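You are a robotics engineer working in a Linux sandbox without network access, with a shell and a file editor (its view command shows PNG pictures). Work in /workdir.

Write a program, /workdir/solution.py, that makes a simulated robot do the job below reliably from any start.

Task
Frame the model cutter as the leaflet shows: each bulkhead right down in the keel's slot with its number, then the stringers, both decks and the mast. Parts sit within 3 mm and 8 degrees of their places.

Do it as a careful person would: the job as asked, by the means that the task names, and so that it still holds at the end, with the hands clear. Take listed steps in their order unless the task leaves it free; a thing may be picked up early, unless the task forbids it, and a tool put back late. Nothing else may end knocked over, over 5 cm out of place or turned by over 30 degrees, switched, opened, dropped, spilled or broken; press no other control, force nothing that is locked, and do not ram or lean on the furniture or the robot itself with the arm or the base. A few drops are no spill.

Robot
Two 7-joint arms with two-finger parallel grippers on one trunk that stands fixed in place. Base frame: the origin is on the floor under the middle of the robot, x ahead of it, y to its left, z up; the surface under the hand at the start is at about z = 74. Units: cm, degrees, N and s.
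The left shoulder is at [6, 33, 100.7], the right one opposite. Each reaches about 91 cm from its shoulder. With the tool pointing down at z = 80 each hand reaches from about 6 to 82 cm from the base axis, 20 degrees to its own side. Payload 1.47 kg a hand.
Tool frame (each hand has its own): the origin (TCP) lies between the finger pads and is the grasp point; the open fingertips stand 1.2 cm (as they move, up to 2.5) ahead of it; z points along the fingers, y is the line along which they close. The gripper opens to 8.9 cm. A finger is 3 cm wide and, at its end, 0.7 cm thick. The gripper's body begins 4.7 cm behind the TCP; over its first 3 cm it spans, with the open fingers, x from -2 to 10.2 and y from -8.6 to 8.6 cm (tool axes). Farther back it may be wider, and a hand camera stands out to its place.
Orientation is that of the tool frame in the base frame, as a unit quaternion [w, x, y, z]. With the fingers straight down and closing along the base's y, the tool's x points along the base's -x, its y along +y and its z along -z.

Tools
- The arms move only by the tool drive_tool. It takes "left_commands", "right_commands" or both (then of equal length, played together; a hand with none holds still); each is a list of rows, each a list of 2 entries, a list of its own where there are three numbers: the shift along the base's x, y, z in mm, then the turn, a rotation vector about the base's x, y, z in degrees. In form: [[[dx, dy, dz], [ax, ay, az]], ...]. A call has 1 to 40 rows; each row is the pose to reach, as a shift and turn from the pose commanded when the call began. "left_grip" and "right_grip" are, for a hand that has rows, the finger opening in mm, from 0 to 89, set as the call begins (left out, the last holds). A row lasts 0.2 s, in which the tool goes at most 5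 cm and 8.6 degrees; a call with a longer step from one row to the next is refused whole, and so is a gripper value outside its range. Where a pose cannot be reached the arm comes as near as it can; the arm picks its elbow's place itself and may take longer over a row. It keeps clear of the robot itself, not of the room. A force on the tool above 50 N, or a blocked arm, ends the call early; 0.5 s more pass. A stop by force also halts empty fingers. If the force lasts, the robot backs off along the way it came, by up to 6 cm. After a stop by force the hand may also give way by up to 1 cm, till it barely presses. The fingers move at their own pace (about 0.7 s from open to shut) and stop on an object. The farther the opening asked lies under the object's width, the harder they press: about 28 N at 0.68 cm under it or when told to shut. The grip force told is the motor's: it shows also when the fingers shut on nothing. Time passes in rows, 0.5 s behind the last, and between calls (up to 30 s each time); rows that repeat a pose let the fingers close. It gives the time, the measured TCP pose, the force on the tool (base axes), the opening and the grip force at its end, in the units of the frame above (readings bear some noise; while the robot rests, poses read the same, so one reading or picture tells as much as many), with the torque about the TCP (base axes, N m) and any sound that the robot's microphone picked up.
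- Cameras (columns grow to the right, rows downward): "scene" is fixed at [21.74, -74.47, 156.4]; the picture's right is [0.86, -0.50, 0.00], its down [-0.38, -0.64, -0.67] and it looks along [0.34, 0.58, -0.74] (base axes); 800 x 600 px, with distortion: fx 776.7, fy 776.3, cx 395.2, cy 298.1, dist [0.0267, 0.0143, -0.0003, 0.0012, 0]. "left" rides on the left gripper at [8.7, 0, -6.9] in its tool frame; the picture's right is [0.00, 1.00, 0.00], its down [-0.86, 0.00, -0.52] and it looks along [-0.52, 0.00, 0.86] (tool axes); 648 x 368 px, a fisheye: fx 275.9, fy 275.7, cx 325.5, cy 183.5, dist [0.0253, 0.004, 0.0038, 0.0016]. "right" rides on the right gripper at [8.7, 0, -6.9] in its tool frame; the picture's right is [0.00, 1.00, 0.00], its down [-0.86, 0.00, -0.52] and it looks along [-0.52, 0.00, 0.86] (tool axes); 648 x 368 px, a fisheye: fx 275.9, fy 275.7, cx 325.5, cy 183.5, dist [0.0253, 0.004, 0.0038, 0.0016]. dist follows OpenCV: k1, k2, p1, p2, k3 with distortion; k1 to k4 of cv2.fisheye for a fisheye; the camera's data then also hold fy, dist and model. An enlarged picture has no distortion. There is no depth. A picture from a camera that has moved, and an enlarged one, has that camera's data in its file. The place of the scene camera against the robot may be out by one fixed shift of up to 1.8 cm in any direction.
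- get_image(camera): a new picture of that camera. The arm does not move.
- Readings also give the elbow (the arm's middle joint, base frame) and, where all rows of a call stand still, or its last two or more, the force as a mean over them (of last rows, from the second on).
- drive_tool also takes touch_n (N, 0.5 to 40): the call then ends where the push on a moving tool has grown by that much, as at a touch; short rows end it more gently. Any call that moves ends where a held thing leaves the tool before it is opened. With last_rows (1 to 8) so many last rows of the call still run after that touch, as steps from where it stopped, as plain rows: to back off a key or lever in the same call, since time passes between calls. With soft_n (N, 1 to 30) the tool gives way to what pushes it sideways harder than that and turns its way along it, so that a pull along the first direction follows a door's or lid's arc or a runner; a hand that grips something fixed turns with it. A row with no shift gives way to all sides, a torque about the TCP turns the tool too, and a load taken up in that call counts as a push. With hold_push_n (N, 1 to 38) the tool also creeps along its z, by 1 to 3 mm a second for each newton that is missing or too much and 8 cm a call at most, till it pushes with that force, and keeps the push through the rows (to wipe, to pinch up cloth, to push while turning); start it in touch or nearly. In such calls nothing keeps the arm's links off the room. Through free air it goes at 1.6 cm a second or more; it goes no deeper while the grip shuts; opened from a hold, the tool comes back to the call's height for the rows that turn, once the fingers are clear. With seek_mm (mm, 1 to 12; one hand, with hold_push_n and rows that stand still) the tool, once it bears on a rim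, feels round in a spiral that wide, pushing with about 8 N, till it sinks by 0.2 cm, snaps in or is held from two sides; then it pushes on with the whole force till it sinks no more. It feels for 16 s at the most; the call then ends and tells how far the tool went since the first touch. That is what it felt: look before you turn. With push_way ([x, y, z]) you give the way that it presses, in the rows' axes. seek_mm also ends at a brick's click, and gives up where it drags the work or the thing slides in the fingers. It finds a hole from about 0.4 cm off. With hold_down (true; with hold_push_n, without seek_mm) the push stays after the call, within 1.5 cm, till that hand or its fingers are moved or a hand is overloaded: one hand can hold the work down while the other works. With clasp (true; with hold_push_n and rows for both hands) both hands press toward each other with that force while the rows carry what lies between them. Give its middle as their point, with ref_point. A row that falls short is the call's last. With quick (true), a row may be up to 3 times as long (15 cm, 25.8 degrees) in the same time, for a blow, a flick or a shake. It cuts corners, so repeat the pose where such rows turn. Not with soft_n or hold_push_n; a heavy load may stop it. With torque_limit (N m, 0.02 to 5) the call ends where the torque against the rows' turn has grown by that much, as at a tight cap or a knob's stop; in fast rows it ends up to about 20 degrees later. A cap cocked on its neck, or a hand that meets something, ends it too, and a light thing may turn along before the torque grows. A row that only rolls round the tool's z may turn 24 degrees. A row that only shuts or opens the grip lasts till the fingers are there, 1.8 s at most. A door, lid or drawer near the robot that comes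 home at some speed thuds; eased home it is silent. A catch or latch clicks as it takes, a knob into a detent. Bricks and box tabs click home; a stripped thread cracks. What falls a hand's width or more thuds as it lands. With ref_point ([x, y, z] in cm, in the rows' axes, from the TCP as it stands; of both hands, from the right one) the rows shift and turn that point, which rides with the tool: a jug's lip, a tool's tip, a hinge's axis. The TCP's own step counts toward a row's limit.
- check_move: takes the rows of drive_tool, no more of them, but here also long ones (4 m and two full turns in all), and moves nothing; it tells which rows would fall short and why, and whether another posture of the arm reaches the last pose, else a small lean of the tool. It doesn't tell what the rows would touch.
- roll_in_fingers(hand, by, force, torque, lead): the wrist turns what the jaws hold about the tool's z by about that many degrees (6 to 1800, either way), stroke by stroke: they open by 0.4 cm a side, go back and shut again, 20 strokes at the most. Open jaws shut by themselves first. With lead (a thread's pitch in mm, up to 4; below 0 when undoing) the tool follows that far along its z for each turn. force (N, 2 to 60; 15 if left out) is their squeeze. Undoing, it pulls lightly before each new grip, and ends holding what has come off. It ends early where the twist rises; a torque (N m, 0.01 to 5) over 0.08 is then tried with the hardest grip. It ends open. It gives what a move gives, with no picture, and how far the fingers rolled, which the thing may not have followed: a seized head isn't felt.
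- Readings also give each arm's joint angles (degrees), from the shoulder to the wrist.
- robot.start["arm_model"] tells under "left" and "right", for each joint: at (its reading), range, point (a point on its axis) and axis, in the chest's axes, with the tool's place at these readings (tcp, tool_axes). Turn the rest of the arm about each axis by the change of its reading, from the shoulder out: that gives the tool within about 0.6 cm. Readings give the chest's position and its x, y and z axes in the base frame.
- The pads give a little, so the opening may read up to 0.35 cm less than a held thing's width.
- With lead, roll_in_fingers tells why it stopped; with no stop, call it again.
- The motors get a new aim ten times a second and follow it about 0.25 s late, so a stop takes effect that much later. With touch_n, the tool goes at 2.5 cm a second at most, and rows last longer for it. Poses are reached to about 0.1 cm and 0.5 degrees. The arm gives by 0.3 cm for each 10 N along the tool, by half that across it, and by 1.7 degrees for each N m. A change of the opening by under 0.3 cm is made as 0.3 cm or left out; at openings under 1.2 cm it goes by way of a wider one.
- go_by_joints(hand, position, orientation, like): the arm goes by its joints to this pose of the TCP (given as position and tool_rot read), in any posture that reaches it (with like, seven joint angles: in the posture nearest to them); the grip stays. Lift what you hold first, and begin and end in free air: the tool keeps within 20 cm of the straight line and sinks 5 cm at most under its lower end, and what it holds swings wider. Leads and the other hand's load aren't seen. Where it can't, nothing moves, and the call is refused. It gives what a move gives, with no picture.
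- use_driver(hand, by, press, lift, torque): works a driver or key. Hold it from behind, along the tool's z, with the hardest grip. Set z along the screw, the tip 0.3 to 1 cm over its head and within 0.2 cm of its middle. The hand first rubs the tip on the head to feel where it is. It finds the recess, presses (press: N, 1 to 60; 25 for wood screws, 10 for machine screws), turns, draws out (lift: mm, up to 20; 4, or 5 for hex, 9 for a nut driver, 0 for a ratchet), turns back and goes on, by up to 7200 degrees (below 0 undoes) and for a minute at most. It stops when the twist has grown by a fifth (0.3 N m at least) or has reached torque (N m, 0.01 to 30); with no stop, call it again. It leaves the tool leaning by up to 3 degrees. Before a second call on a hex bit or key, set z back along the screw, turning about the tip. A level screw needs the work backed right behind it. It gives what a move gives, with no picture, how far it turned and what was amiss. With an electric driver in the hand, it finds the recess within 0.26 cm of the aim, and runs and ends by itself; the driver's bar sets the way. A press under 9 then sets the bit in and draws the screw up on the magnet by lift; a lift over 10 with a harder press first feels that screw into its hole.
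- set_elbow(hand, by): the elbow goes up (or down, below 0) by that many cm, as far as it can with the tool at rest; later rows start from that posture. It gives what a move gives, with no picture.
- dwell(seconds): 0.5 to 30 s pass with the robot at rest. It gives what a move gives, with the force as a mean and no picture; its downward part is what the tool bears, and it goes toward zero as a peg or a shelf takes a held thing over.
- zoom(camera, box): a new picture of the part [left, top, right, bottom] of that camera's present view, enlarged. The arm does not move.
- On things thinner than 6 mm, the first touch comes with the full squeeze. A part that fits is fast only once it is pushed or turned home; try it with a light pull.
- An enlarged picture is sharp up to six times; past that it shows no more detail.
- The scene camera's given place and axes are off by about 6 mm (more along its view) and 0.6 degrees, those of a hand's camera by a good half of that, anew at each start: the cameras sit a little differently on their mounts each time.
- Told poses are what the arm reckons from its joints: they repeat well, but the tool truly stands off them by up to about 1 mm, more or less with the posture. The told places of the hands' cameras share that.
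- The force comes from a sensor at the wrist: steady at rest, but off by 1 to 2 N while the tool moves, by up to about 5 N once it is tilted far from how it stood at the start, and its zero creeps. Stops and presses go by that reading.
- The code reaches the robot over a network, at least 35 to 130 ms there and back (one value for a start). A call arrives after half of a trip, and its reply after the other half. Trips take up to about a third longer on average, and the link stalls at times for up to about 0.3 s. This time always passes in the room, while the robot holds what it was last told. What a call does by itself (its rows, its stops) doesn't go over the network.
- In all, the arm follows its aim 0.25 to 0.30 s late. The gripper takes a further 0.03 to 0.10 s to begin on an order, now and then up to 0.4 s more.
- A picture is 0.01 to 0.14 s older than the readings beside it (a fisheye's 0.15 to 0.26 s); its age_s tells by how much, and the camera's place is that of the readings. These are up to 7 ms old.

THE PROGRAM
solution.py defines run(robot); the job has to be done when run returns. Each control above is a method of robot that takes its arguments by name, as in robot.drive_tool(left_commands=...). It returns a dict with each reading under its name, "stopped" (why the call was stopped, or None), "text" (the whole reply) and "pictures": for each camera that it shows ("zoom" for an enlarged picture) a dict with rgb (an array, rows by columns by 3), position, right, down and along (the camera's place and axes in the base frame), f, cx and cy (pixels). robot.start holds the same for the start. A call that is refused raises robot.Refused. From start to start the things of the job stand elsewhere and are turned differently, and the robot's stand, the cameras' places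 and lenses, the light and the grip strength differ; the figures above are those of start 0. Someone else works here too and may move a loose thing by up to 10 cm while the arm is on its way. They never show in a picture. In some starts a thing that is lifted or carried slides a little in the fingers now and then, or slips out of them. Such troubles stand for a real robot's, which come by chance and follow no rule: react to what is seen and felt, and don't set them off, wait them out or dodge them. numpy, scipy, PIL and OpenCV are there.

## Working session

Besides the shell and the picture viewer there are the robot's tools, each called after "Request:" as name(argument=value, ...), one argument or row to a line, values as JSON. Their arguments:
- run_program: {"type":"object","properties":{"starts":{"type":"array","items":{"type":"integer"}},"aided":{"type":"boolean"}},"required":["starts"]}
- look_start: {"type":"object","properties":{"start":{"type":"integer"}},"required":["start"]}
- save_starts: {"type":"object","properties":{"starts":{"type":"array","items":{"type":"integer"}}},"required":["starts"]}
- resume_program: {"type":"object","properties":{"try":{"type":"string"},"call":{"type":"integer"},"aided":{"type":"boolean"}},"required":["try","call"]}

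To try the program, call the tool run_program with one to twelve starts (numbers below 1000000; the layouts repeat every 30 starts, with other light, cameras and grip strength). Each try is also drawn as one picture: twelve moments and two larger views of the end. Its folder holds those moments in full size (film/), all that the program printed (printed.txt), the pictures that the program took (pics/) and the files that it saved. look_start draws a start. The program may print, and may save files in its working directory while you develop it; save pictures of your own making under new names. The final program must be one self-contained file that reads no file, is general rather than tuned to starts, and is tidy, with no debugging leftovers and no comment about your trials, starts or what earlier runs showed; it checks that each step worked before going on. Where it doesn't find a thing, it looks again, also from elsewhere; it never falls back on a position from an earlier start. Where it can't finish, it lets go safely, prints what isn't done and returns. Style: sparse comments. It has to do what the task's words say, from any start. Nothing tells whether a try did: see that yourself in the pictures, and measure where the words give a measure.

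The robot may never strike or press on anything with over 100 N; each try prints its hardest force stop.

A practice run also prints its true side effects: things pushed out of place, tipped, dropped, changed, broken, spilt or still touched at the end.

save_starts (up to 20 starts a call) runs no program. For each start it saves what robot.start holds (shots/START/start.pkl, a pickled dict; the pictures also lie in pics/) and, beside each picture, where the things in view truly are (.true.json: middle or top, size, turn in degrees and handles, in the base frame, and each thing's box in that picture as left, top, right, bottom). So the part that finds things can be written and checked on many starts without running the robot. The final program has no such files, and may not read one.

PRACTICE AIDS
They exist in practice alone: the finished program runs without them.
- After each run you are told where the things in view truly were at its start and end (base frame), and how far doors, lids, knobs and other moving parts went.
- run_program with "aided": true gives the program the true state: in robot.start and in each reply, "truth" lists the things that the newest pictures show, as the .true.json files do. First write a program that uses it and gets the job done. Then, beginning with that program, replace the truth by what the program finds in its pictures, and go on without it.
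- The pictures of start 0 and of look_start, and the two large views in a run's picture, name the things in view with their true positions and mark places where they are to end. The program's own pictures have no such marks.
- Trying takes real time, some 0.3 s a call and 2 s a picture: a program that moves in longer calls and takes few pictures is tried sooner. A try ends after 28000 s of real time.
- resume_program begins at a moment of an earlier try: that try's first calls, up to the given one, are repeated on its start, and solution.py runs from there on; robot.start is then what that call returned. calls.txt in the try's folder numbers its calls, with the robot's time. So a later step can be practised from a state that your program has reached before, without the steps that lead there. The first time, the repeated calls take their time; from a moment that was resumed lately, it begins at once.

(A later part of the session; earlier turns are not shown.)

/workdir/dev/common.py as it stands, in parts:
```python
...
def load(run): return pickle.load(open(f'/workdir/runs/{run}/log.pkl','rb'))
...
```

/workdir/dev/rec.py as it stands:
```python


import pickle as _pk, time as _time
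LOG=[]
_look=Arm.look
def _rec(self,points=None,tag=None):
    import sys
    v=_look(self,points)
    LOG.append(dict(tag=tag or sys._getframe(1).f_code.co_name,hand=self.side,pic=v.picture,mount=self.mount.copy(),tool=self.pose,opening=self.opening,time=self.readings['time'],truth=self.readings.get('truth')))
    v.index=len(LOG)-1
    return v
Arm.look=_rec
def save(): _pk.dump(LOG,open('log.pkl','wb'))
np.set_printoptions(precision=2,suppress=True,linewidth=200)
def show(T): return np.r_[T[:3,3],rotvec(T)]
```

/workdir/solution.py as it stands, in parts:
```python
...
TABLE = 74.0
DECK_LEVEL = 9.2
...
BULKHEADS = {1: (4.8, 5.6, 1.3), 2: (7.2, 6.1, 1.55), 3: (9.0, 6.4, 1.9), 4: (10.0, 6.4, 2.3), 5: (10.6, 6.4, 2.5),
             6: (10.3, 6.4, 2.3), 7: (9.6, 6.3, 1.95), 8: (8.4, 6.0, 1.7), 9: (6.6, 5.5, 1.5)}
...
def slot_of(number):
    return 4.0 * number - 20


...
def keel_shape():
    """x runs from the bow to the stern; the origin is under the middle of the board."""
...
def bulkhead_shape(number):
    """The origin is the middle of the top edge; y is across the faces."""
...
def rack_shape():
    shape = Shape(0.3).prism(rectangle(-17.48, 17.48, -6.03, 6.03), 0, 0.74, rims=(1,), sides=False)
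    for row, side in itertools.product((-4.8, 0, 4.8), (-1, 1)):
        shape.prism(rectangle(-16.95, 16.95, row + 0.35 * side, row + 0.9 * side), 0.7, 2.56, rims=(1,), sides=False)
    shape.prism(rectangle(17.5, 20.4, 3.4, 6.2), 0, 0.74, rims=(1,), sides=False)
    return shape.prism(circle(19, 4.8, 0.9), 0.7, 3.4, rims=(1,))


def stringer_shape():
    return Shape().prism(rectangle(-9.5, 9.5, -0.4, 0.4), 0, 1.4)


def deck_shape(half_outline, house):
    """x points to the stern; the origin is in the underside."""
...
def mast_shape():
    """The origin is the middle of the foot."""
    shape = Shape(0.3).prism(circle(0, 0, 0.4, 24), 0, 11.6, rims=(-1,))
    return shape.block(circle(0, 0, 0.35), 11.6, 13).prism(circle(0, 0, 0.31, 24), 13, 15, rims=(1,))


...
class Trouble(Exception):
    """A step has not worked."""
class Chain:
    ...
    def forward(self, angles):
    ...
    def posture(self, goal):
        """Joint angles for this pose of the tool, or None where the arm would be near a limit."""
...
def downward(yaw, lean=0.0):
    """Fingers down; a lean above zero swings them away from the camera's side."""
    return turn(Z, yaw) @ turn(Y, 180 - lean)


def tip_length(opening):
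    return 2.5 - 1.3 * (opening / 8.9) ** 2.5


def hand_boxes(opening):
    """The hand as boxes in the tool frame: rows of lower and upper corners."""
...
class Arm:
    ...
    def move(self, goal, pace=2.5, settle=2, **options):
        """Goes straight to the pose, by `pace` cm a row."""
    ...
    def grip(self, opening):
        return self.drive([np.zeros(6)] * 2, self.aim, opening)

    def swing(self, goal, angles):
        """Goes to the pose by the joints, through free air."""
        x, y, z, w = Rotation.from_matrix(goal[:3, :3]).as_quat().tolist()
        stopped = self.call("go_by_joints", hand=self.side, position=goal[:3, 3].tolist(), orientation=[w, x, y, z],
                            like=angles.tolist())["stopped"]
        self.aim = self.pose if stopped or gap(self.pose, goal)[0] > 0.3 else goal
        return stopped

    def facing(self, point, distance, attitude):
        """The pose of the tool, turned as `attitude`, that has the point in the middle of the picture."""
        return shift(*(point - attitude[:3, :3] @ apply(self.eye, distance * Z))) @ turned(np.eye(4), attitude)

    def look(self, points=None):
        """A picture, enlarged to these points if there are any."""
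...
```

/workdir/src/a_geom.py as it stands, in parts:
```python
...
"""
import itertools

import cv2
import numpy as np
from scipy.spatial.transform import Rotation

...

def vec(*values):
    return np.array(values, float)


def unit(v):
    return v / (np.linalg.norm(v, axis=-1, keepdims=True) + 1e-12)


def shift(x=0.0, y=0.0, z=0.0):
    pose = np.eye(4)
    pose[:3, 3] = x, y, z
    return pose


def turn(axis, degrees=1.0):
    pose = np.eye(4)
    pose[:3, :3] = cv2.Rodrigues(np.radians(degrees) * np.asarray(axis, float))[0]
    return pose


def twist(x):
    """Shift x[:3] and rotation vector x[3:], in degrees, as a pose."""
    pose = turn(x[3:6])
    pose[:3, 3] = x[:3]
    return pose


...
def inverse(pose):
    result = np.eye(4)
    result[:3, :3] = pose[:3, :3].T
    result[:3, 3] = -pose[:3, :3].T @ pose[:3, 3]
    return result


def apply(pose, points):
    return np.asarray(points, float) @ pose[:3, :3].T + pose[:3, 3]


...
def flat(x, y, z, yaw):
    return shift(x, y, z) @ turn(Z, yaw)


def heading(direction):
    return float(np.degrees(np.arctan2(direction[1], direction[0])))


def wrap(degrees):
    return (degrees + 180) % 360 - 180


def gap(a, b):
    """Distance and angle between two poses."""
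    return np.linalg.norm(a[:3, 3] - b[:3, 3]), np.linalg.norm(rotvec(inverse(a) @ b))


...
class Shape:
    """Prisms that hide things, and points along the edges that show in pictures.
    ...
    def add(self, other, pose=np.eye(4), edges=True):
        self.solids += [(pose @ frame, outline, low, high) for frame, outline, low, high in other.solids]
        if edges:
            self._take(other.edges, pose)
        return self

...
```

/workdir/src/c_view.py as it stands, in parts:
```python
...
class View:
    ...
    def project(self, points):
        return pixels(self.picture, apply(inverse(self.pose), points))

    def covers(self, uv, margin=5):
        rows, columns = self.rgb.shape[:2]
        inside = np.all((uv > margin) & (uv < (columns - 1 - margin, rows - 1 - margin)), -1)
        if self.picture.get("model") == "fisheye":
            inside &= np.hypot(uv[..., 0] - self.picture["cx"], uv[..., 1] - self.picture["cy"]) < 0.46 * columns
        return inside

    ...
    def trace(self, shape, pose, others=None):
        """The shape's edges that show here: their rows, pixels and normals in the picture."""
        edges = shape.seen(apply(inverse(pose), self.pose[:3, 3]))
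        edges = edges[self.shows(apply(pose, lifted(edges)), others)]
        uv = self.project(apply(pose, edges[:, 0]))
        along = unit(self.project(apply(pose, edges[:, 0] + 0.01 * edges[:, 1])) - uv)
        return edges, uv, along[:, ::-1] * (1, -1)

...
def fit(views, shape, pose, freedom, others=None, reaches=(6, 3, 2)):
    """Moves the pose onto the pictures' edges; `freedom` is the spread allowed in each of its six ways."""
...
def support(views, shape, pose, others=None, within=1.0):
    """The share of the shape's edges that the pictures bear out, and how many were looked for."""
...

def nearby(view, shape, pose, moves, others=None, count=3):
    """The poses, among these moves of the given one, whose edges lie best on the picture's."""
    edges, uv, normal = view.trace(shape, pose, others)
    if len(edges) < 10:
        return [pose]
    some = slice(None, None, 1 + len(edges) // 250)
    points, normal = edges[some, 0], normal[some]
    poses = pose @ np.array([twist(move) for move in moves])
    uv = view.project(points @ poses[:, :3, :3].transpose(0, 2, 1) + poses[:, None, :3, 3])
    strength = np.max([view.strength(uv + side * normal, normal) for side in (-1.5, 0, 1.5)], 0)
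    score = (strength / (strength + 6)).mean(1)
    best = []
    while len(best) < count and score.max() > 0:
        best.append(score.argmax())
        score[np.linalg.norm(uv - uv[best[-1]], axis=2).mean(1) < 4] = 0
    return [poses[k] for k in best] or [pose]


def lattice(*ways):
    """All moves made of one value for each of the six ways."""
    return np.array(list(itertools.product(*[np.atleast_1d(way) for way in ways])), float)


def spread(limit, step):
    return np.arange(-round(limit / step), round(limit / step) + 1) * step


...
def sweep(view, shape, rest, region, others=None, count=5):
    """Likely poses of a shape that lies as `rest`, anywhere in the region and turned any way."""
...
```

```bash
cd /workdir; cat > src/e_things.py <<'E'


# ---------------------------------------------------------------- things and how they can be held

class Thing:
    """`offset` is its pose on its holder (an arm, the rack or the keel), or in the base frame if it has none."""

    def __init__(self, name, shape):
        self.name, self.shape = name, shape
        self.holder = self.offset = None

    @property
    def pose(self):
        return self.offset if self.holder is None else self.holder.pose @ self.offset

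    def put(self, pose, holder=None):
        self.holder, self.offset = holder, pose if holder is None else inverse(holder.pose) @ pose


class Part(Thing):
    """`places` are the poses on the keel that all mean the same; it meets its seat `entry` cm above them."""

    def __init__(self, name, shape, places, entry, grips):
        super().__init__(name, shape)
        self.places, self.entry, self.grips = places, entry, grips


Grip = collections.namedtuple("Grip", "cost tool width")


def grips_at(tips, yaws, width, cost=0.0):
    """Grips whose fingers end no lower than this point of the part."""
    return [Grip(cost + abs(lean) / 10, shift(*tips) @ shift(z=1.3 * abs(np.sin(np.radians(lean))))
                 @ downward(yaw, lean) @ shift(z=-tip_length(width)), width)
            for yaw in yaws for lean in (0, 12, -12, 24, -24)]


def bulkhead(number):
    grips = grips_at((0, 0, -1.9), (0, 180), 0.5)
    if BULKHEADS[number][0] > 8:
        grips += grips_at((2.6, 0, -1.9), (0, 180), 0.5, 1.5) + grips_at((-2.6, 0, -1.9), (0, 180), 0.5, 1.5)
    places = [flat(slot_of(number), 0, DECK_LEVEL, yaw) for yaw in (90, -90)]
    return Part(f"bulkhead {number}", bulkhead_shape(number), places, BULKHEADS[number][1] - 2.2, grips)


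def stringer(name, side):
    grips = [grip for x in (2, -2, 6, -6) for grip in grips_at((x, 0, 0.2), (0, 180), 0.8, abs(x) / 4)]
    return Part(name, stringer_shape(), [flat(0, 2.8 * side, DECK_LEVEL - 0.7, yaw) for yaw in (0, 180)], 0.7, grips)


def deck(name, half_outline, house, middle):
    grips = grips_at((house, 0, 0.45), (0, 180), 2.8) + grips_at((house, 0, 0.45), (90, -90), 3.7, 0.5)
    return Part(name, deck_shape(half_outline, house), [shift(middle, 0, DECK_LEVEL)], 0.6, grips)


def mast():
    yaws = range(0, 360, 45)
    return Part("mast", mast_shape(), [flat(-2, 0, 7.0, yaw) for yaw in yaws], 1.6, grips_at((0, 0, 9.3), yaws, 0.8))


def together(things, frame=np.eye(4), edges=False):
    """The things as one shape, in this frame."""
    shape = Shape()
    for thing in things:
        shape.add(thing.shape, inverse(frame) @ thing.pose, edges)
    return shape


def level(pose, z=TABLE):
    return flat(pose[0, 3], pose[1, 3], z, heading(pose[:3, 0]))


def clearance(boxes, pose, points):
    """How far the nearest of the points is from boxes that are given in the frame `pose`."""
    local = apply(inverse(pose), points)
    local = local[np.all((local > boxes[:, 0].min(0) - 3) & (local < boxes[:, 1].max(0) + 3), 1), None]
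    return np.maximum(boxes[:, 0] - local, local - boxes[:, 1]).max(2).min(initial=3)


def box_corners(boxes):
    return np.array([corner for box in boxes for corner in itertools.product(*box.T)])
E
cat > src/f_bench.py <<'E'


# ---------------------------------------------------------------- the bench: moving about and finding things

AREA = ((18, 88), (-58, 32))
SPOTS = [(52, -14), (40, -14), (54, -40), (40, -38), (70, -40), (52, 14), (40, 12), (68, 14), (64, -14)]
CRUISE = TABLE + 15.5


class Bench:
    def __init__(self, robot):
        readings = dict(robot.start)
        self.right, self.left = self.arms = [Arm(robot, side, readings) for side in ("right", "left")]
        self.keel, self.rack = Thing("keel", keel_shape()), Thing("rack", rack_shape())
        self.bulkheads = [bulkhead(number) for number in BULKHEADS]
        self.stringers = [stringer("first stringer", 1), stringer("second stringer", -1)]
        self.decks = [deck("fore deck", [(-3.7, 0.8), (-1.1, 2.5), (3.7, 3.8)], 1.75, -14.7),
                      deck("aft deck", [(-3.5, 4.4), (1.3, 3.4), (3.5, 2.6)], -1.55, 14.5)]
        self.mast = mast()
        self.parts = self.bulkheads + self.stringers + self.decks + [self.mast]

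    def known(self, *but):
        return [thing for thing in [self.keel, self.rack] + self.parts if thing.offset is not None and thing not in but]

    def on(self, holder):
        return [part for part in self.parts if part.holder is holder]

    def obstacles(self, *but):
        standing = [thing for thing in self.known(*but) if thing.holder not in self.arms]
        return together(standing, edges=True).edges[:, 0]

    def outline(self, arm):
        """The hand and its load as boxes in the tool frame."""
        loads = [apply(part.offset, part.shape.corners()) for part in self.on(arm)]
        return np.concatenate([hand_boxes(arm.opening)] + [[(load.min(0), load.max(0))] for load in loads])

    def overreach(self, points):
        """How far the points go into the room behind the keel, where the leaflets stand."""
        if self.keel.offset is None:
            return -np.inf
        return np.max(points[:, 0] - self.keel.pose[0, 3] - 10 - 0.45 * (points[:, 2] - TABLE))

    def gate(self, arm, pose, higher, nearer):
        """A pose in free air over this one, and the posture there."""
        corners = box_corners(self.outline(arm))
        lowest = apply(pose, box_corners(hand_boxes(arm.opening)))[:, 2].min()
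        pose = shift(z=max(CRUISE + higher - lowest, 0)) @ pose
        pose = shift(-max(self.overreach(apply(pose, corners)) + nearer, 0)) @ pose
        inward = unit((arm.chain.points[0] - pose[:3, 3]) * (1, 1, 0))
        for back in (0, 2, 4, 7, 10):
            angles = arm.chain.posture(shift(*back * inward) @ pose)
            if angles is not None:
                return shift(*back * inward) @ pose, angles
        return None, None

    def travel(self, arm, goal):
        """Takes the hand and its load to the pose, over everything on the bench."""
        boxes, points = self.outline(arm), self.obstacles()
        corners = box_corners(boxes)
        for higher, nearer in sorted(itertools.product((0, 2, 4, 7, 10, 14), (0.5, 4, 8)), key=sum):
            (start, first), (end, last) = self.gate(arm, arm.aim, higher, nearer), self.gate(arm, goal, higher, nearer)
            if end is None:
                continue
            if start is None or gap(start, arm.aim)[0] < 0.3:
                start, first = arm.aim, arm.angles
            path = [arm.chain.forward(first + share * (last - first))[0] for share in np.linspace(0, 1, 25)]
            if all(clearance(boxes, pose, points) > 1.2 and self.overreach(apply(pose, corners)) < 1.5
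                   for pose in path[1:]):
                break
        else:
            raise Trouble("there is no free way for the arm")
        stopped = start is not arm.aim and arm.move(start, settle=0)
        stopped = stopped or arm.swing(end, last) or arm.move(goal)
        if stopped:
            raise Trouble(f"the {arm.side} arm was stopped on its way: {stopped}")

    def park(self, arm):
        rest = shift(38, np.sign(arm.chain.points[0, 1]) * 44, TABLE + 34) @ downward(180)
        if gap(arm.pose, rest)[0] > 2:
            self.travel(arm, rest)

    def take_turn(self, arm):
        self.park(self.left if arm is self.right else self.right)

    def viewpoint(self, arm, point, distance, yaws, lean=0):
        """Brings the camera to face the point, with the first of these yaws that the arm can take."""
        outward = unit((point - arm.chain.points[0]) * (1, 1, 0))
        points = self.obstacles()
        for tilt, yaw in itertools.product((0, 12, -12, 24, 36), yaws):
            pose = arm.facing(point, distance, turn(np.cross(outward, Z), tilt) @ downward(yaw, lean))
            if arm.chain.posture(pose) is not None and clearance(self.outline(arm), pose, points) > 1.5:
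                self.take_turn(arm)
                self.travel(arm, pose)
                return True
        return False

    def nearer_arm(self, point):
        return min(self.arms, key=lambda arm: np.linalg.norm(point - arm.chain.points[0]) - 15 * (arm is self.right))

    def body(self, thing):
        """The thing with all that stands on it, in its own frame, and the rest of the bench."""
        riders = self.on(thing)
        shape = Shape().add(thing.shape)
        for part in riders:
            shape.add(part.shape, part.offset, edges=thing is self.rack)
        return shape, together(self.known(thing, *riders))

    def track(self, view, thing, need=0.55):
        """Corrects the pose of a thing that stands about where it was; tells whether it is there."""
        shape, others = self.body(thing)
        start = level(thing.pose)
        for moves in (None, lattice(spread(1.2, 0.1), spread(1.2, 0.1), 0, 0, 0, spread(3, 1.5))):
            guesses = [start] if moves is None else nearby(view, shape, start, moves, others)
            poses = [fit([view], shape, guess, (0.5, 0.5, 0.1, 0.2, 0.2, 1.5), others) for guess in guesses]
            share, pose = max(((support([view], shape, pose, others)[0], pose) for pose in poses), key=first_item)
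            if share > (need + 0.15 if moves is None else need):
                thing.put(pose)
                return True
        return False

    def spot(self, arm, view, thing):
        """Searches a wide picture for the thing and checks what it finds in an enlarged one."""
        shape, others = self.body(thing)
        loose = (0.5, 0.5, 0.3, 0.5, 0.5, 3)
        found = []
        for score, pose in sweep(view, thing.shape, shift(z=TABLE), AREA, others):
            if score > 0.3:
                pose = nearby(view, shape, pose, lattice(spread(1.2, 0.3), spread(0.9, 0.3), 0, 0, 0, (-2, 0, 2)),
                              others, 1)[0]
                pose = fit([view], shape, pose, loose, others, (4, 2))
                found.append((support([view], shape, pose, others)[0], pose))
        for share, pose in sorted(found, key=first_item, reverse=True)[:2]:
            corners = apply(pose, thing.shape.corners())
            if share < 0.4 or view.covers(view.project(corners)).mean() < 0.6:
                continue
            views = [arm.look(corners)] if np.ptp(view.project(corners), axis=0).max() < 220 else [view]
            pose = fit(views, shape, pose, loose, others)
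            if support(views, shape, pose, others, 1.2)[0] > (0.5 if thing is self.rack else 0.72):
                thing.put(level(pose))
                return True
        return False

    def hunt(self, things, near=None):
        """Looks for the things from one place over the bench after another."""
        spots = SPOTS if near is None else [near[:2]] + sorted(SPOTS, key=lambda spot: np.hypot(*(spot - near[:2])))
        missing = list(things)
        for (yaws, distance), spot in itertools.product((((180,), 40), ((90, -90), 33)), spots):
            point = vec(*spot, TABLE)
            arm = self.nearer_arm(point)
            if self.viewpoint(arm, point, distance, yaws, -25):
                view = arm.look()
                missing = [thing for thing in missing if not self.spot(arm, view, thing)]
            if not missing:
                return
        raise Trouble("cannot find the " + " and the ".join(thing.name for thing in missing))

    def calibrate(self, arm):
        """Finds how the camera sits on its hand from pictures of the keel taken all round."""
        for _ in range(3):
            shape, others = self.body(self.keel)
            ends = apply(self.keel.pose, [(-11, 0, 4), (11, 0, 4)])
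            point = min(ends, key=lambda end: np.linalg.norm(end - arm.chain.points[0]))
            bearing = heading(point - arm.chain.points[0]) + 180
            found = []
            for yaw in (bearing - 135, bearing - 45, bearing + 45, bearing + 135):
                if not self.viewpoint(arm, point, 27, (yaw, yaw + 20, yaw - 20)):
                    continue
                view = arm.look(point + 10 * np.r_[np.eye(3), -np.eye(3)])
                moves = lattice(spread(1.6, 0.1), spread(1.6, 0.1), (-0.5, 0, 0.5), 0, 0, 0)
                poses = [fit([view], shape, guess, (1, 1, 1, 1, 1, 2), others, (8, 4, 2))
                         for guess in nearby(view, shape, level(self.keel.pose), moves, others)]
                share, pose = max(((support([view], shape, pose, others)[0], pose) for pose in poses), key=first_item)
                if share > 0.6:
                    found.append((view, pose))
            if len(found) >= 3:
                mount, pose, miss = hand_eye(found, shape, level(self.keel.pose))
                if miss < 0.15:
                    arm.mount[:], arm.calibrated = mount, True
                    self.keel.put(pose)
                    return
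            self.hunt([self.keel], self.keel.pose[:3, 3])
        raise Trouble(f"the {arm.side} camera's pictures of the keel do not agree")

    def read_rack(self):
        """Tells by their outlines which bulkhead stands where in the rack."""
        stands = [shift(x, y, 0.8) for x in (-11.8, 0, 11.8) for y in (-4.8, 0, 4.8)]
        scores = np.zeros((9, 9))
        for column in range(3):
            own = range(3 * column, 3 * column + 3)
            point = apply(self.rack.pose @ stands[own[1]], 4 * Z)
            arm, across = self.nearer_arm(point), heading(self.rack.pose[:3, 1])
            if not self.viewpoint(arm, point, 28, sorted((across, across + 180), key=lambda yaw: -abs(wrap(yaw)))):
                raise Trouble("cannot look at the rack")
            view = arm.look(point + 8 * np.r_[np.eye(3), -np.eye(3)])
            for k, (j, part) in itertools.product(own, enumerate(self.bulkheads)):
                pose = self.rack.pose @ stands[k] @ shift(z=BULKHEADS[j + 1][1])
                others = Shape().add(self.rack.shape, self.rack.pose, edges=False)
                guess = nearby(view, part.shape, pose, lattice(spread(1, 0.1), spread(1, 0.1), 0, 0, 0, 0), others, 1)[0]
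                pose = fit([view], part.shape, guess, (0.3, 0.3, 0.05, 0.5, 0.5, 2), others, (4, 2))
                scores[k, j] = support([view], part.shape, pose, others)[0]
        rows, columns = linear_sum_assignment(-scores)
        self.scores = scores
        if scores[rows, columns].min() < 0.5:
            raise Trouble("cannot tell the bulkheads apart")
        for k, j in zip(rows, columns):
            self.bulkheads[j].put(self.rack.pose @ stands[k] @ shift(z=BULKHEADS[j + 1][1]), self.rack)

    def survey(self):
        for arm in self.arms:
            arm.grip(8.9)
        self.mast.holder, self.mast.offset = None, None
        self.hunt([self.keel, self.rack] + self.stringers + self.decks)
        self.mast.put(self.rack.pose @ shift(19, 4.8, 0.8), self.rack)
        self.calibrate(self.right)
        self.read_rack()
E
python3 - <<'E'
s=open('/workdir/src/a_geom.py').read()
s=s.replace("import itertools\n","import collections\nimport itertools\n").replace("from scipy.spatial","from scipy.optimize import least_squares, linear_sum_assignment\nfrom scipy.spatial")
s=s.replace('''def vec(*values):''','''def first_item(pair):
    return pair[0]


def vec(*values):''')
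open('/workdir/src/a_geom.py','w').write(s)
s=open('/workdir/src/c_view.py').read()
s=s.replace('''def nearby(''','''def hand_eye(found, shape, pose):
    """The camera's mount and the shape's level pose that explain its fitted poses, and the mean miss in cm."""
    seen = [view.trace(shape, fitted)[0][::10, 0] for view, fitted in found]

    def misses(x):
        return np.concatenate([apply(view.told @ twist(x[:6]) @ inverse(view.pose) @ fitted, points)
                               - apply(pose @ flat(x[6], x[7], 0, x[8]), points)
                               for (view, fitted), points in zip(found, seen)])

    x = least_squares(lambda x: np.r_[misses(x).ravel(), 0.3 * x[:6]], np.zeros(9)).x
    return twist(x[:6]), pose @ flat(x[6], x[7], 0, x[8]), np.linalg.norm(misses(x), axis=1).mean()


def nearby(''')
open('/workdir/src/c_view.py','w').write(s)
E
cat > dev/e5.py <<'E'
_he=hand_eye
def hand_eye(f,s,p):
    r=_he(f,s,p); print('he',len(f),show(r[0]),show(r[1]),round(r[2],3)); return r
def run(robot):
    b=Bench(robot); t0=_time.process_time()
    try:
        b.survey(); b.calibrate(b.left)
        for t in b.known(*b.bulkheads): print(t.name,show(t.pose))
        print(np.sort(b.scores,1)[:,-2:].T, b.scores.argmax(1)+1)
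    finally:
        save(); print(len(LOG),'pics',b.right.readings['time'],_time.process_time()-t0)
E
cat src/*.py dev/rec.py dev/e5.py > solution.py; python3 -c "import solution"
```

```text
(no output)
```

Request:
run_program(
  starts=[16,22],
)

```text
start 16: the program crashed; ended at 63 s after 44 calls; force stops 0; side effects: none; picture: runs/009_start16/film.png
truly, at the start (base frame, cm): cutter keel middle [51.6, -16.7, 78.6], turned -88.0 degrees; number one bulkhead middle [25.9, -14.5, 77.6], turned -92.0 degrees; number two bulkhead middle [35.5, -14.9, 78.1], turned -92.0 degrees; number three bulkhead middle [31.1, -2.9, 78.0], turned -92.0 degrees; number four bulkhead middle [30.3, -26.5, 78.0], turned -92.0 degrees; number five bulkhead middle [35.1, -26.7, 78.0], turned -92.0 degrees; number six bulkhead middle [26.3, -2.8, 78.0], turned -92.0 degrees; number seven bulkhead middle [35.8, -3.1, 77.9], turned -92.0 degrees; number eight bulkhead middle [25.5, -26.3, 78.1], turned -92.0 degrees; number nine bulkhead middle [30.7, -14.7, 77.5], turned -92.0 degrees; stringer middle [42.0, 17.0, 74.7], turned -11.0 degrees; stringer middle [49.4, -44.2, 74.7], turned 0.0 degrees; pointed fore deck middle [26.5, 12.4, 74.9], turned -174.0 degrees; blunt aft deck middle [27.0, -41.2, 74.9], turned -97.0 degrees; wooden mast middle [34.8, -33.8, 82.3], turned 88.0 degrees; mast middle [39.4, 24.8, 80.5], turned -90.0 degrees
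truly, at the end (base frame, cm): cutter keel middle [51.6, -16.7, 78.6], turned -88.0 degrees; number one bulkhead middle [25.9, -14.5, 77.6], turned -92.0 degrees; number two bulkhead middle [35.5, -14.9, 78.1], turned -92.0 degrees; number three bulkhead middle [31.1, -2.9, 78.0], turned -92.0 degrees; number four bulkhead middle [30.3, -26.5, 78.0], turned -92.0 degrees; number five bulkhead middle [35.1, -26.7, 78.0], turned -92.0 degrees; number six bulkhead middle [26.3, -2.8, 78.0], turned -92.0 degrees; number seven bulkhead middle [35.8, -3.1, 77.9], turned -92.0 degrees; number eight bulkhead middle [25.5, -26.3, 78.1], turned -92.0 degrees; number nine bulkhead middle [30.7, -14.7, 77.5], turned -92.0 degrees; stringer middle [42.0, 17.0, 74.7], turned -11.0 degrees; stringer middle [49.4, -44.2, 74.7], turned 0.0 degrees; pointed fore deck middle [26.5, 12.4, 74.9], turned -174.0 degrees; blunt aft deck middle [27.0, -41.2, 74.9], turned -97.0 degrees; wooden mast middle [34.8, -33.8, 82.3], turned 88.0 degrees; bulkhead rack middle [30.6, -16.2, 75.7], turned -92.0 degrees
he 4 [-0.13 -0.09 -0.3  -0.11  0.25  0.17] [ 51.73 -16.66  74.     0.     0.   -87.78] 0.023
18 pics 63.3 17.167477757
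Traceback (most recent call last):
  File "solution.py", line 1039, in run
    b.survey(); b.calibrate(b.left)
    ~~~~~~~~^^
  File "solution.py", line 1017, in survey
    self.read_rack()
    ~~~~~~~~~~~~~~^^
  File "solution.py", line 1006, in read_rack
    raise Trouble("cannot tell the bulkheads apart")
<run_path>.Trouble: cannot tell the bulkheads apart

start 22: the program ran to its end; ended at 72 s after 46 calls; force stops 0; side effects: none; picture: runs/009_start22/film.png
truly, at the start (base frame, cm): cutter keel middle [66.3, -21.4, 78.6], turned -86.0 degrees; number one bulkhead middle [42.9, -16.4, 77.6], turned -94.0 degrees; number two bulkhead middle [52.5, -17.1, 78.1], turned -94.0 degrees; number three bulkhead middle [48.5, -5.0, 78.0], turned -94.0 degrees; number four bulkhead middle [46.8, -28.5, 78.0], turned -94.0 degrees; number five bulkhead middle [51.6, -28.9, 78.0], turned -94.0 degrees; number six bulkhead middle [43.7, -4.6, 78.0], turned -94.0 degrees; number seven bulkhead middle [53.3, -5.3, 77.9], turned -94.0 degrees; number eight bulkhead middle [42.0, -28.2, 78.1], turned -94.0 degrees; number nine bulkhead middle [47.7, -16.7, 77.5], turned -94.0 degrees; stringer middle [71.1, 12.8, 74.7], turned 136.0 degrees; stringer middle [68.9, -48.4, 74.7], turned 173.0 degrees; pointed fore deck middle [52.2, 8.7, 74.9], turned -42.0 degrees; blunt aft deck middle [39.6, -44.7, 74.9], turned -161.0 degrees; wooden mast middle [51.1, -36.0, 82.3], turned 86.0 degrees; mast middle [54.4, 19.8, 80.5], turned -90.0 degrees
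truly, at the end (base frame, cm): cutter keel middle [66.3, -21.4, 78.6], turned -86.0 degrees; number one bulkhead middle [42.9, -16.4, 77.6], turned -94.0 degrees; number two bulkhead middle [52.5, -17.1, 78.1], turned -94.0 degrees; number three bulkhead middle [48.5, -5.0, 78.0], turned -94.0 degrees; number four bulkhead middle [46.8, -28.5, 78.0], turned -94.0 degrees; number five bulkhead middle [51.6, -28.9, 78.0], turned -94.0 degrees; number six bulkhead middle [43.7, -4.6, 78.0], turned -94.0 degrees; number seven bulkhead middle [53.3, -5.3, 77.9], turned -94.0 degrees; number eight bulkhead middle [42.0, -28.2, 78.1], turned -94.0 degrees; number nine bulkhead middle [47.7, -16.7, 77.5], turned -94.0 degrees; stringer middle [71.1, 12.8, 74.7], turned 136.0 degrees; stringer middle [68.9, -48.4, 74.7], turned 173.0 degrees; pointed fore deck middle [52.2, 8.7, 74.9], turned -42.0 degrees; blunt aft deck middle [39.6, -44.7, 74.9], turned -161.0 degrees; wooden mast middle [51.1, -36.0, 82.3], turned 86.0 degrees; bulkhead rack middle [47.6, -18.2, 75.7], turned -94.0 degrees
he 4 [ 0.14  0.24  0.27  0.14  0.04 -0.05] [ 66.39 -21.36  74.     0.     0.   -85.85] 0.029
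he 4 [-0.07  0.15 -0.81  0.37 -0.23  0.01] [ 66.23 -21.48  74.     0.     0.   -85.72] 0.026
keel [ 66.23 -21.48  74.     0.     0.   -85.72]
rack [ 48.51 -16.26  74.    -0.    -0.   -94.25]
first stringer [ 71.62  13.14  74.     0.     0.   135.5 ]
second stringer [ 69.08 -48.28  74.     0.     0.    -6.99]
fore deck [ 52.61   9.02  74.     0.     0.   -42.11]
aft deck [  39.77  -44.42   74.     -0.     -0.   -160.66]
mast [ 51.89 -35.57  74.8   -0.    -0.   -94.25]
[[0.71 0.67 0.69 0.59 0.64 0.53 0.6  0.7  0.66]
 [0.95 0.93 0.94 0.96 0.94 0.89 0.91 0.96 0.91]] [6 3 7 1 9 2 8 4 5]
16 pics 72.0 12.953958779999999
```

```bash
cd /workdir && ls && ls src dev && wc -l src/*.py && cat src/a_geom.py src/b_models.py
```

```text
dev
pics
runs
shots
solution.py
src
start0
dev:
bq.pkl
cal17.pkl
common.py
dig.npy
digits.pkl
digits2.pkl
e1.py
e2.py
e3.py
e4.py
e5.py
lg.py
lib0.py
m.png
m_a.png
m_b.png
mont.py
old_keel.py
rec.py
rect.py
t.py
tab.py

src:
a_geom.py
b_models.py
c_view.py
d_arm.py
e_things.py
f_bench.py
  213 src/a_geom.py
  105 src/b_models.py
  242 src/c_view.py
  161 src/d_arm.py
   81 src/e_things.py
  215 src/f_bench.py
 1017 total
"""Frames the model cutter: nine bulkheads, two stringers, both decks and the mast.

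Every part has an edge model that is fitted to the hand cameras' pictures. Units: cm, degrees, N.
"""
import collections
import itertools

import cv2
import numpy as np
from scipy.optimize import least_squares, linear_sum_assignment
from scipy.spatial.transform import Rotation

X, Y, Z = np.eye(3)


# ---------------------------------------------------------------- rigid motions

def first_item(pair):
    return pair[0]


def vec(*values):
    return np.array(values, float)


def unit(v):
    return v / (np.linalg.norm(v, axis=-1, keepdims=True) + 1e-12)


def shift(x=0.0, y=0.0, z=0.0):
    pose = np.eye(4)
    pose[:3, 3] = x, y, z
    return pose


def turn(axis, degrees=1.0):
    pose = np.eye(4)
    pose[:3, :3] = cv2.Rodrigues(np.radians(degrees) * np.asarray(axis, float))[0]
    return pose


def twist(x):
    """Shift x[:3] and rotation vector x[3:], in degrees, as a pose."""
    pose = turn(x[3:6])
    pose[:3, 3] = x[:3]
    return pose


def frame_of(origin, axes):
    pose = shift(*origin)
    pose[:3, :3] = Rotation.from_matrix(np.array(axes, float).T).as_matrix()
    return pose


def turned(pose, rotation):
    """The pose turned about its own origin by a rotation given in the base's axes."""
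    result = pose.copy()
    result[:3, :3] = rotation[:3, :3] @ pose[:3, :3]
    return result


def inverse(pose):
    result = np.eye(4)
    result[:3, :3] = pose[:3, :3].T
    result[:3, 3] = -pose[:3, :3].T @ pose[:3, 3]
    return result


def apply(pose, points):
    return np.asarray(points, float) @ pose[:3, :3].T + pose[:3, 3]


def rotvec(pose):
    return np.degrees(Rotation.from_matrix(pose[:3, :3]).as_rotvec())


def flat(x, y, z, yaw):
    return shift(x, y, z) @ turn(Z, yaw)


def heading(direction):
    return float(np.degrees(np.arctan2(direction[1], direction[0])))


def wrap(degrees):
    return (degrees + 180) % 360 - 180


def gap(a, b):
    """Distance and angle between two poses."""
    return np.linalg.norm(a[:3, 3] - b[:3, 3]), np.linalg.norm(rotvec(inverse(a) @ b))


# ---------------------------------------------------------------- edge models

PLANES = {"xy": np.eye(4), "xz": turn(X, 90), "yz": turn(Z, 90) @ turn(X, 90)}


def rectangle(x0, x1, y0, y1):
    return [(x0, y0), (x1, y0), (x1, y1), (x0, y1)]


def circle(x, y, radius, corners=16):
    angles = np.arange(corners) * 2 * np.pi / corners
    return np.c_[x + radius * np.cos(angles), y + radius * np.sin(angles)]


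def mirrored(half):
    return list(half) + [(-x, y) for x, y in reversed(list(half))]


def anticlockwise(outline):
    a = np.array(outline, float)
    b = np.roll(a, -1, axis=0)
    return a if np.sum(a[:, 0] * b[:, 1] - a[:, 1] * b[:, 0]) > 0 else a[::-1]


class Shape:
    """Prisms that hide things, and points along the edges that show in pictures.

    A row of `edges` holds a point, the edge's direction and the normals of its two faces.
    """

    def __init__(self, spacing=0.2, mahogany=False):
        self.spacing, self.mahogany = spacing, mahogany
        self.edges = np.zeros((0, 4, 3))
        self.solids = []

    def _edge(self, a, b, first, second):
        count = max(1, round(np.linalg.norm(b - a) / self.spacing))
        rows = np.empty((count, 4, 3))
        rows[:, 0] = a + (np.arange(count)[:, None] + 0.5) / count * (b - a)
        rows[:, 1:] = unit(b - a), first, second
        return rows

    def _take(self, rows, pose):
        rows = rows @ pose[:3, :3].T
        rows[:, 0] += pose[:3, 3]
        self.edges = np.concatenate([self.edges, rows])

    def prism(self, outline, low, high, plane="xy", rims=(-1, 1), sides=True):
        outline = anticlockwise(outline)
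        self.solids.append((PLANES[plane], outline, low, high))
        a = np.c_[outline, np.zeros(len(outline))]
        b = np.roll(a, -1, axis=0)
        out = np.cross(unit(b - a), Z)
        rows = [np.zeros((0, 4, 3))]
        for k in range(len(a)):
            for side in rims:
                level = Z * (high if side > 0 else low)
                rows.append(self._edge(a[k] + level, b[k] + level, side * Z, out[k]))
            if sides:
                rows.append(self._edge(a[k] + Z * low, a[k] + Z * high, out[k - 1], out[k]))
        self._take(np.concatenate(rows), PLANES[plane])
        return self

    def block(self, outline, low, high, plane="xy"):
        return self.prism(outline, low, high, plane, rims=(), sides=False)

    def mark(self, outline, pose):
        """An outline drawn on the face whose frame is `pose`."""
        a = np.c_[outline, np.zeros(len(outline))]
        self._take(np.concatenate([self._edge(p, q, Z, Z) for p, q in zip(a, np.roll(a, -1, axis=0))]), pose)
        return self

    def add(self, other, pose=np.eye(4), edges=True):
        self.solids += [(pose @ frame, outline, low, high) for frame, outline, low, high in other.solids]
        if edges:
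            self._take(other.edges, pose)
        return self

    def corners(self):
        return np.concatenate([apply(frame, np.c_[outline, np.full(len(outline), level)])
                               for frame, outline, low, high in self.solids for level in (low, high)])

    def hides(self, points, eye):
        """Which points cannot be seen from the eye."""
        hidden = np.zeros(len(points), bool)
        for frame, outline, low, high in self.solids:
            back = inverse(frame)
            start = apply(back, points)
            ray = apply(back, eye) - start + 1e-9
            t0 = (np.r_[outline.min(0), low] - start) / ray
            t1 = (np.r_[outline.max(0), high] - start) / ray
            enter = np.maximum(np.minimum(t0, t1).max(1), 0)
            leave = np.minimum(np.maximum(t0, t1).min(1), 1)
            near = np.flatnonzero((enter < leave) & ~hidden)
            if not len(near):
                continue
            a = (start[near] + (enter[near, None] + 1e-6) * ray[near])[:, None, :2]
            d = ((leave - enter)[near, None] * ray[near])[:, None, :2]
            side, to = np.roll(outline, -1, axis=0) - outline, outline - a
            det = d[..., 0] * side[:, 1] - d[..., 1] * side[:, 0] + 1e-15
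            along = (to[..., 0] * side[:, 1] - to[..., 1] * side[:, 0]) / det
            across = (to[..., 0] * d[..., 1] - to[..., 1] * d[..., 0]) / det
            crossed = (across >= 0) & (across < 1) & (along > 0)
            hidden[near] = (crossed.sum(1) % 2 == 1) | (crossed & (along < 1)).any(1)
        return hidden

    def seen(self, eye):
        """The rows of `edges` that show from the eye."""
        edges = self.edges
        ray = unit(eye - edges[:, 0])
        first, second = (ray * edges[:, 2]).sum(1), (ray * edges[:, 3]).sum(1)
        bend = (edges[:, 2] * edges[:, 3]).sum(1)
        rim = first * second <= 0
        crease = (np.minimum(first, second) > 0.13) & ((bend < 0.85) | (bend > 0.99999))
        edges = edges[(rim | crease) & (np.abs((ray * edges[:, 1]).sum(1)) < 0.95)]
        return edges[~self.hides(lifted(edges), eye)]


def lifted(edges):
    return edges[:, 0] + 0.01 * (edges[:, 2] + edges[:, 3])


# ---------------------------------------------------------------- the kit

TABLE = 74.0
DECK_LEVEL = 9.2

# Number: width, height and fullness of the section.
BULKHEADS = {1: (4.8, 5.6, 1.3), 2: (7.2, 6.1, 1.55), 3: (9.0, 6.4, 1.9), 4: (10.0, 6.4, 2.3), 5: (10.6, 6.4, 2.5),
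             6: (10.3, 6.4, 2.3), 7: (9.6, 6.3, 1.95), 8: (8.4, 6.0, 1.7), 9: (6.6, 5.5, 1.5)}

# Outlines of the numbers on the keel's board, in tenths of a millimetre.
DIGITS = {
    1: "-16,101 -68,69 -74,29 -25,67 -16,63 -17,-77 -21,-84 -71,-81 -71,-111 70,-111 72,-106 75,-81 26,-84 23,-78 "
       "24,103",
    2: "-37,97 -61,78 -70,57 -77,44 -35,43 -21,69 5,72 23,63 29,39 19,18 -62,-59 -74,-83 -77,-111 68,-111 71,-106 "
       "73,-77 -16,-79 -32,-76 -14,-57 42,-10 59,10 67,31 66,64 52,86 30,98 -1,103",
    3: "-15,104 -47,95 -65,77 -76,53 -70,49 -36,47 -27,67 -10,74 7,73 19,65 26,48 22,26 6,15 -25,14 -25,-21 -17,-17 "
       "10,-20 25,-30 31,-45 28,-65 14,-78 -7,-81 -27,-74 -41,-49 -65,-52 -86,-48 -65,-87 -47,-102 -22,-110 11,-111 "
       "47,-101 69,-73 69,-33 51,-11 23,-3 60,21 66,55 58,79 40,95 17,103",
    4: "16,65 16,46 16,-36 11,-38 -54,-39 -48,-33 | 12,102 6,99 -82,-36 -83,-60 -78,-67 13,-66 17,-71 15,-110 "
       "21,-110 56,-113 52,-64 85,-70 83,-36 54,-40 54,98 49,102",
    5: "-62,102 -69,-17 -32,-15 -12,0 15,-1 33,-20 35,-50 26,-71 5,-81 -23,-76 -36,-54 -80,-56 -68,-77 -54,-96 "
       "-29,-109 9,-111 40,-103 61,-86 74,-62 75,-17 61,11 36,28 -2,32 -31,13 -26,69 -21,74 63,73 63,78 67,102",
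    6: "-4,-3 21,-9 33,-34 29,-63 17,-76 5,-80 -10,-79 -25,-68 -33,-41 -28,-15 | 11,103 -26,98 -53,77 -69,41 -74,-3 "
       "-71,-45 -59,-79 -37,-102 -8,-111 24,-109 47,-98 63,-79 72,-48 68,-11 47,15 21,24 -8,23 -36,2 -38,11 -28,52 "
       "-12,70 13,71 30,52 69,55 57,76 42,93",
    7: "64,102 -62,102 -75,107 -72,74 -73,69 13,69 35,72 -27,-31 -44,-107 -39,-111 -5,-111 0,-107 4,-70 21,-15 70,69 "
       "72,104",
    8: "-11,-13 16,-15 32,-31 32,-66 16,-84 -16,-84 -32,-68 -35,-37 -26,-22 | -16,75 10,76 27,63 28,28 12,13 -13,14 "
       "-28,28 -29,59 | -14,103 -49,91 -67,69 -70,43 -63,21 -36,0 -64,-18 -74,-40 -74,-64 -66,-84 -49,-100 -20,-110 "
       "20,-110 53,-98 72,-72 72,-32 56,-10 33,-3 65,25 68,59 56,83 33,99",
    9: "-6,72 17,67 32,37 27,5 2,-8 -21,-2 -33,20 -32,51 -21,66 | -15,102 -43,93 -62,76 -72,53 -72,10 -56,-20 "
       "-30,-35 7,-34 40,-6 29,-51 21,-69 4,-80 -20,-79 -34,-58 -70,-62 -65,-77 -47,-101 -21,-110 8,-111 38,-100 "
       "61,-70 71,-28 70,32 61,64 46,87 21,100",
}


def slot_of(number):
    return 4.0 * number - 20


def cut(middle, width, mouth, floor):
    """A chamfered slot in an outline that runs to the right."""
    left, right, throat = middle - width / 2, middle + width / 2, mouth - 0.225
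    return [(left - 0.15, mouth), (left, throat), (left, floor), (right, floor), (right, throat), (right + 0.15, mouth)]


def keel_shape():
    """x runs from the bow to the stern; the origin is under the middle of the board."""
    bow = [(-15.5, 1.6), (-17.25, 2.0), (-19.0, 3.2), (-20.2, 5.6), (-20.7, 9.2), (-19.0, 9.2), (-17.6, 7.0)]
    slots = [corner for number in BULKHEADS for corner in cut(slot_of(number), 0.536, 7.0, 5.0)]
    stern = [(17.6, 7.0), (18.6, 9.2), (20.0, 9.2), (20.0, 8.0), (18.5, 1.6)]
    shape = Shape().prism(bow + slots + stern, -0.25, 0.25, "xz")
    shape.prism(rectangle(-21.5, 21.5, -6.79, 6.79), 0, 1.48, rims=(1,), sides=False)
    shape.block(rectangle(-15.2, 18.2, -1.2, 1.2), 1.4, 2.4)
    shape.prism(rectangle(-2.8, -1.2, -0.8, 0.8), 7.0, 8.6).mark(circle(-2, 0, 0.45), shift(z=8.6))
    for number, text in DIGITS.items():
        for loop in text.split("|"):
            outline = np.array([pair.split(",") for pair in loop.split()], float) / 100
            shape.mark(outline, shift(slot_of(number), -5.2, 1.62))
    return shape


def bulkhead_shape(number):
    """The origin is the middle of the top edge; y is across the faces."""
    width, height, fullness = BULKHEADS[number]
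    angles = np.linspace(0, np.pi / 2, 9)
    side = zip(0.8 + (width / 2 - 0.8) * np.cos(angles) ** (2 / fullness), -height * np.sin(angles) ** (2 / fullness))
    notch = cut(2.8, 0.87, 0, -0.7) if 3 <= number <= 7 else []
    slot = [(0.418, -height), (0.268, 0.225 - height), (0.268, -4.2)]
    shape = Shape(0.15).prism(mirrored(notch + list(side) + slot), -0.25, 0.25, "xz")
    if number in (2, 8):
        shape.prism(rectangle(-0.9, 0.9, -0.25, 0.25), 0, 0.4, rims=())
        shape.mark(rectangle(-0.8, 0.8, -0.15, 0.15), shift(z=0.6))
    return shape


def rack_shape():
    shape = Shape(0.3, mahogany=True)
    shape.prism(rectangle(-17.48, 17.48, -6.03, 6.03), 0, 0.74, rims=(1,), sides=False)
    for row, side in itertools.product((-4.8, 0, 4.8), (-1, 1)):
        shape.prism(rectangle(-16.95, 16.95, row + 0.35 * side, row + 0.9 * side), 0.7, 2.56, rims=(1,), sides=False)
    shape.prism(rectangle(17.5, 20.4, 3.4, 6.2), 0, 0.74, rims=(1,), sides=False)
    return shape.prism(circle(19, 4.8, 0.9), 0.7, 3.4, rims=(1,))


def stringer_shape():
    return Shape(mahogany=True).prism(rectangle(-9.5, 9.5, -0.4, 0.4), 0, 1.4)


def deck_shape(half_outline, house):
    """x points to the stern; the origin is in the underside."""
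    outline = half_outline + [(x, -y) for x, y in reversed(half_outline)]
    shape = Shape(0.15).prism(outline, 0, 0.24, rims=(1,), sides=False)
    shape.prism(rectangle(house - 1.85, house + 1.85, -1.4, 1.4), 0.24, 1.76)
    for x, y in itertools.product(house + vec(-0.925, 0, 0.925), (-0.6, 0.6)):
        shape.mark(rectangle(x - 0.25, x + 0.25, y - 0.4, y + 0.4), shift(z=1.78))
    return shape


def mast_shape():
    """The origin is the middle of the foot."""
    shape = Shape(0.3).prism(circle(0, 0, 0.4, 24), 0, 11.6, rims=(-1,))
    return shape.block(circle(0, 0, 0.35), 11.6, 13).prism(circle(0, 0, 0.31, 24), 13, 15, rims=(1,))
```

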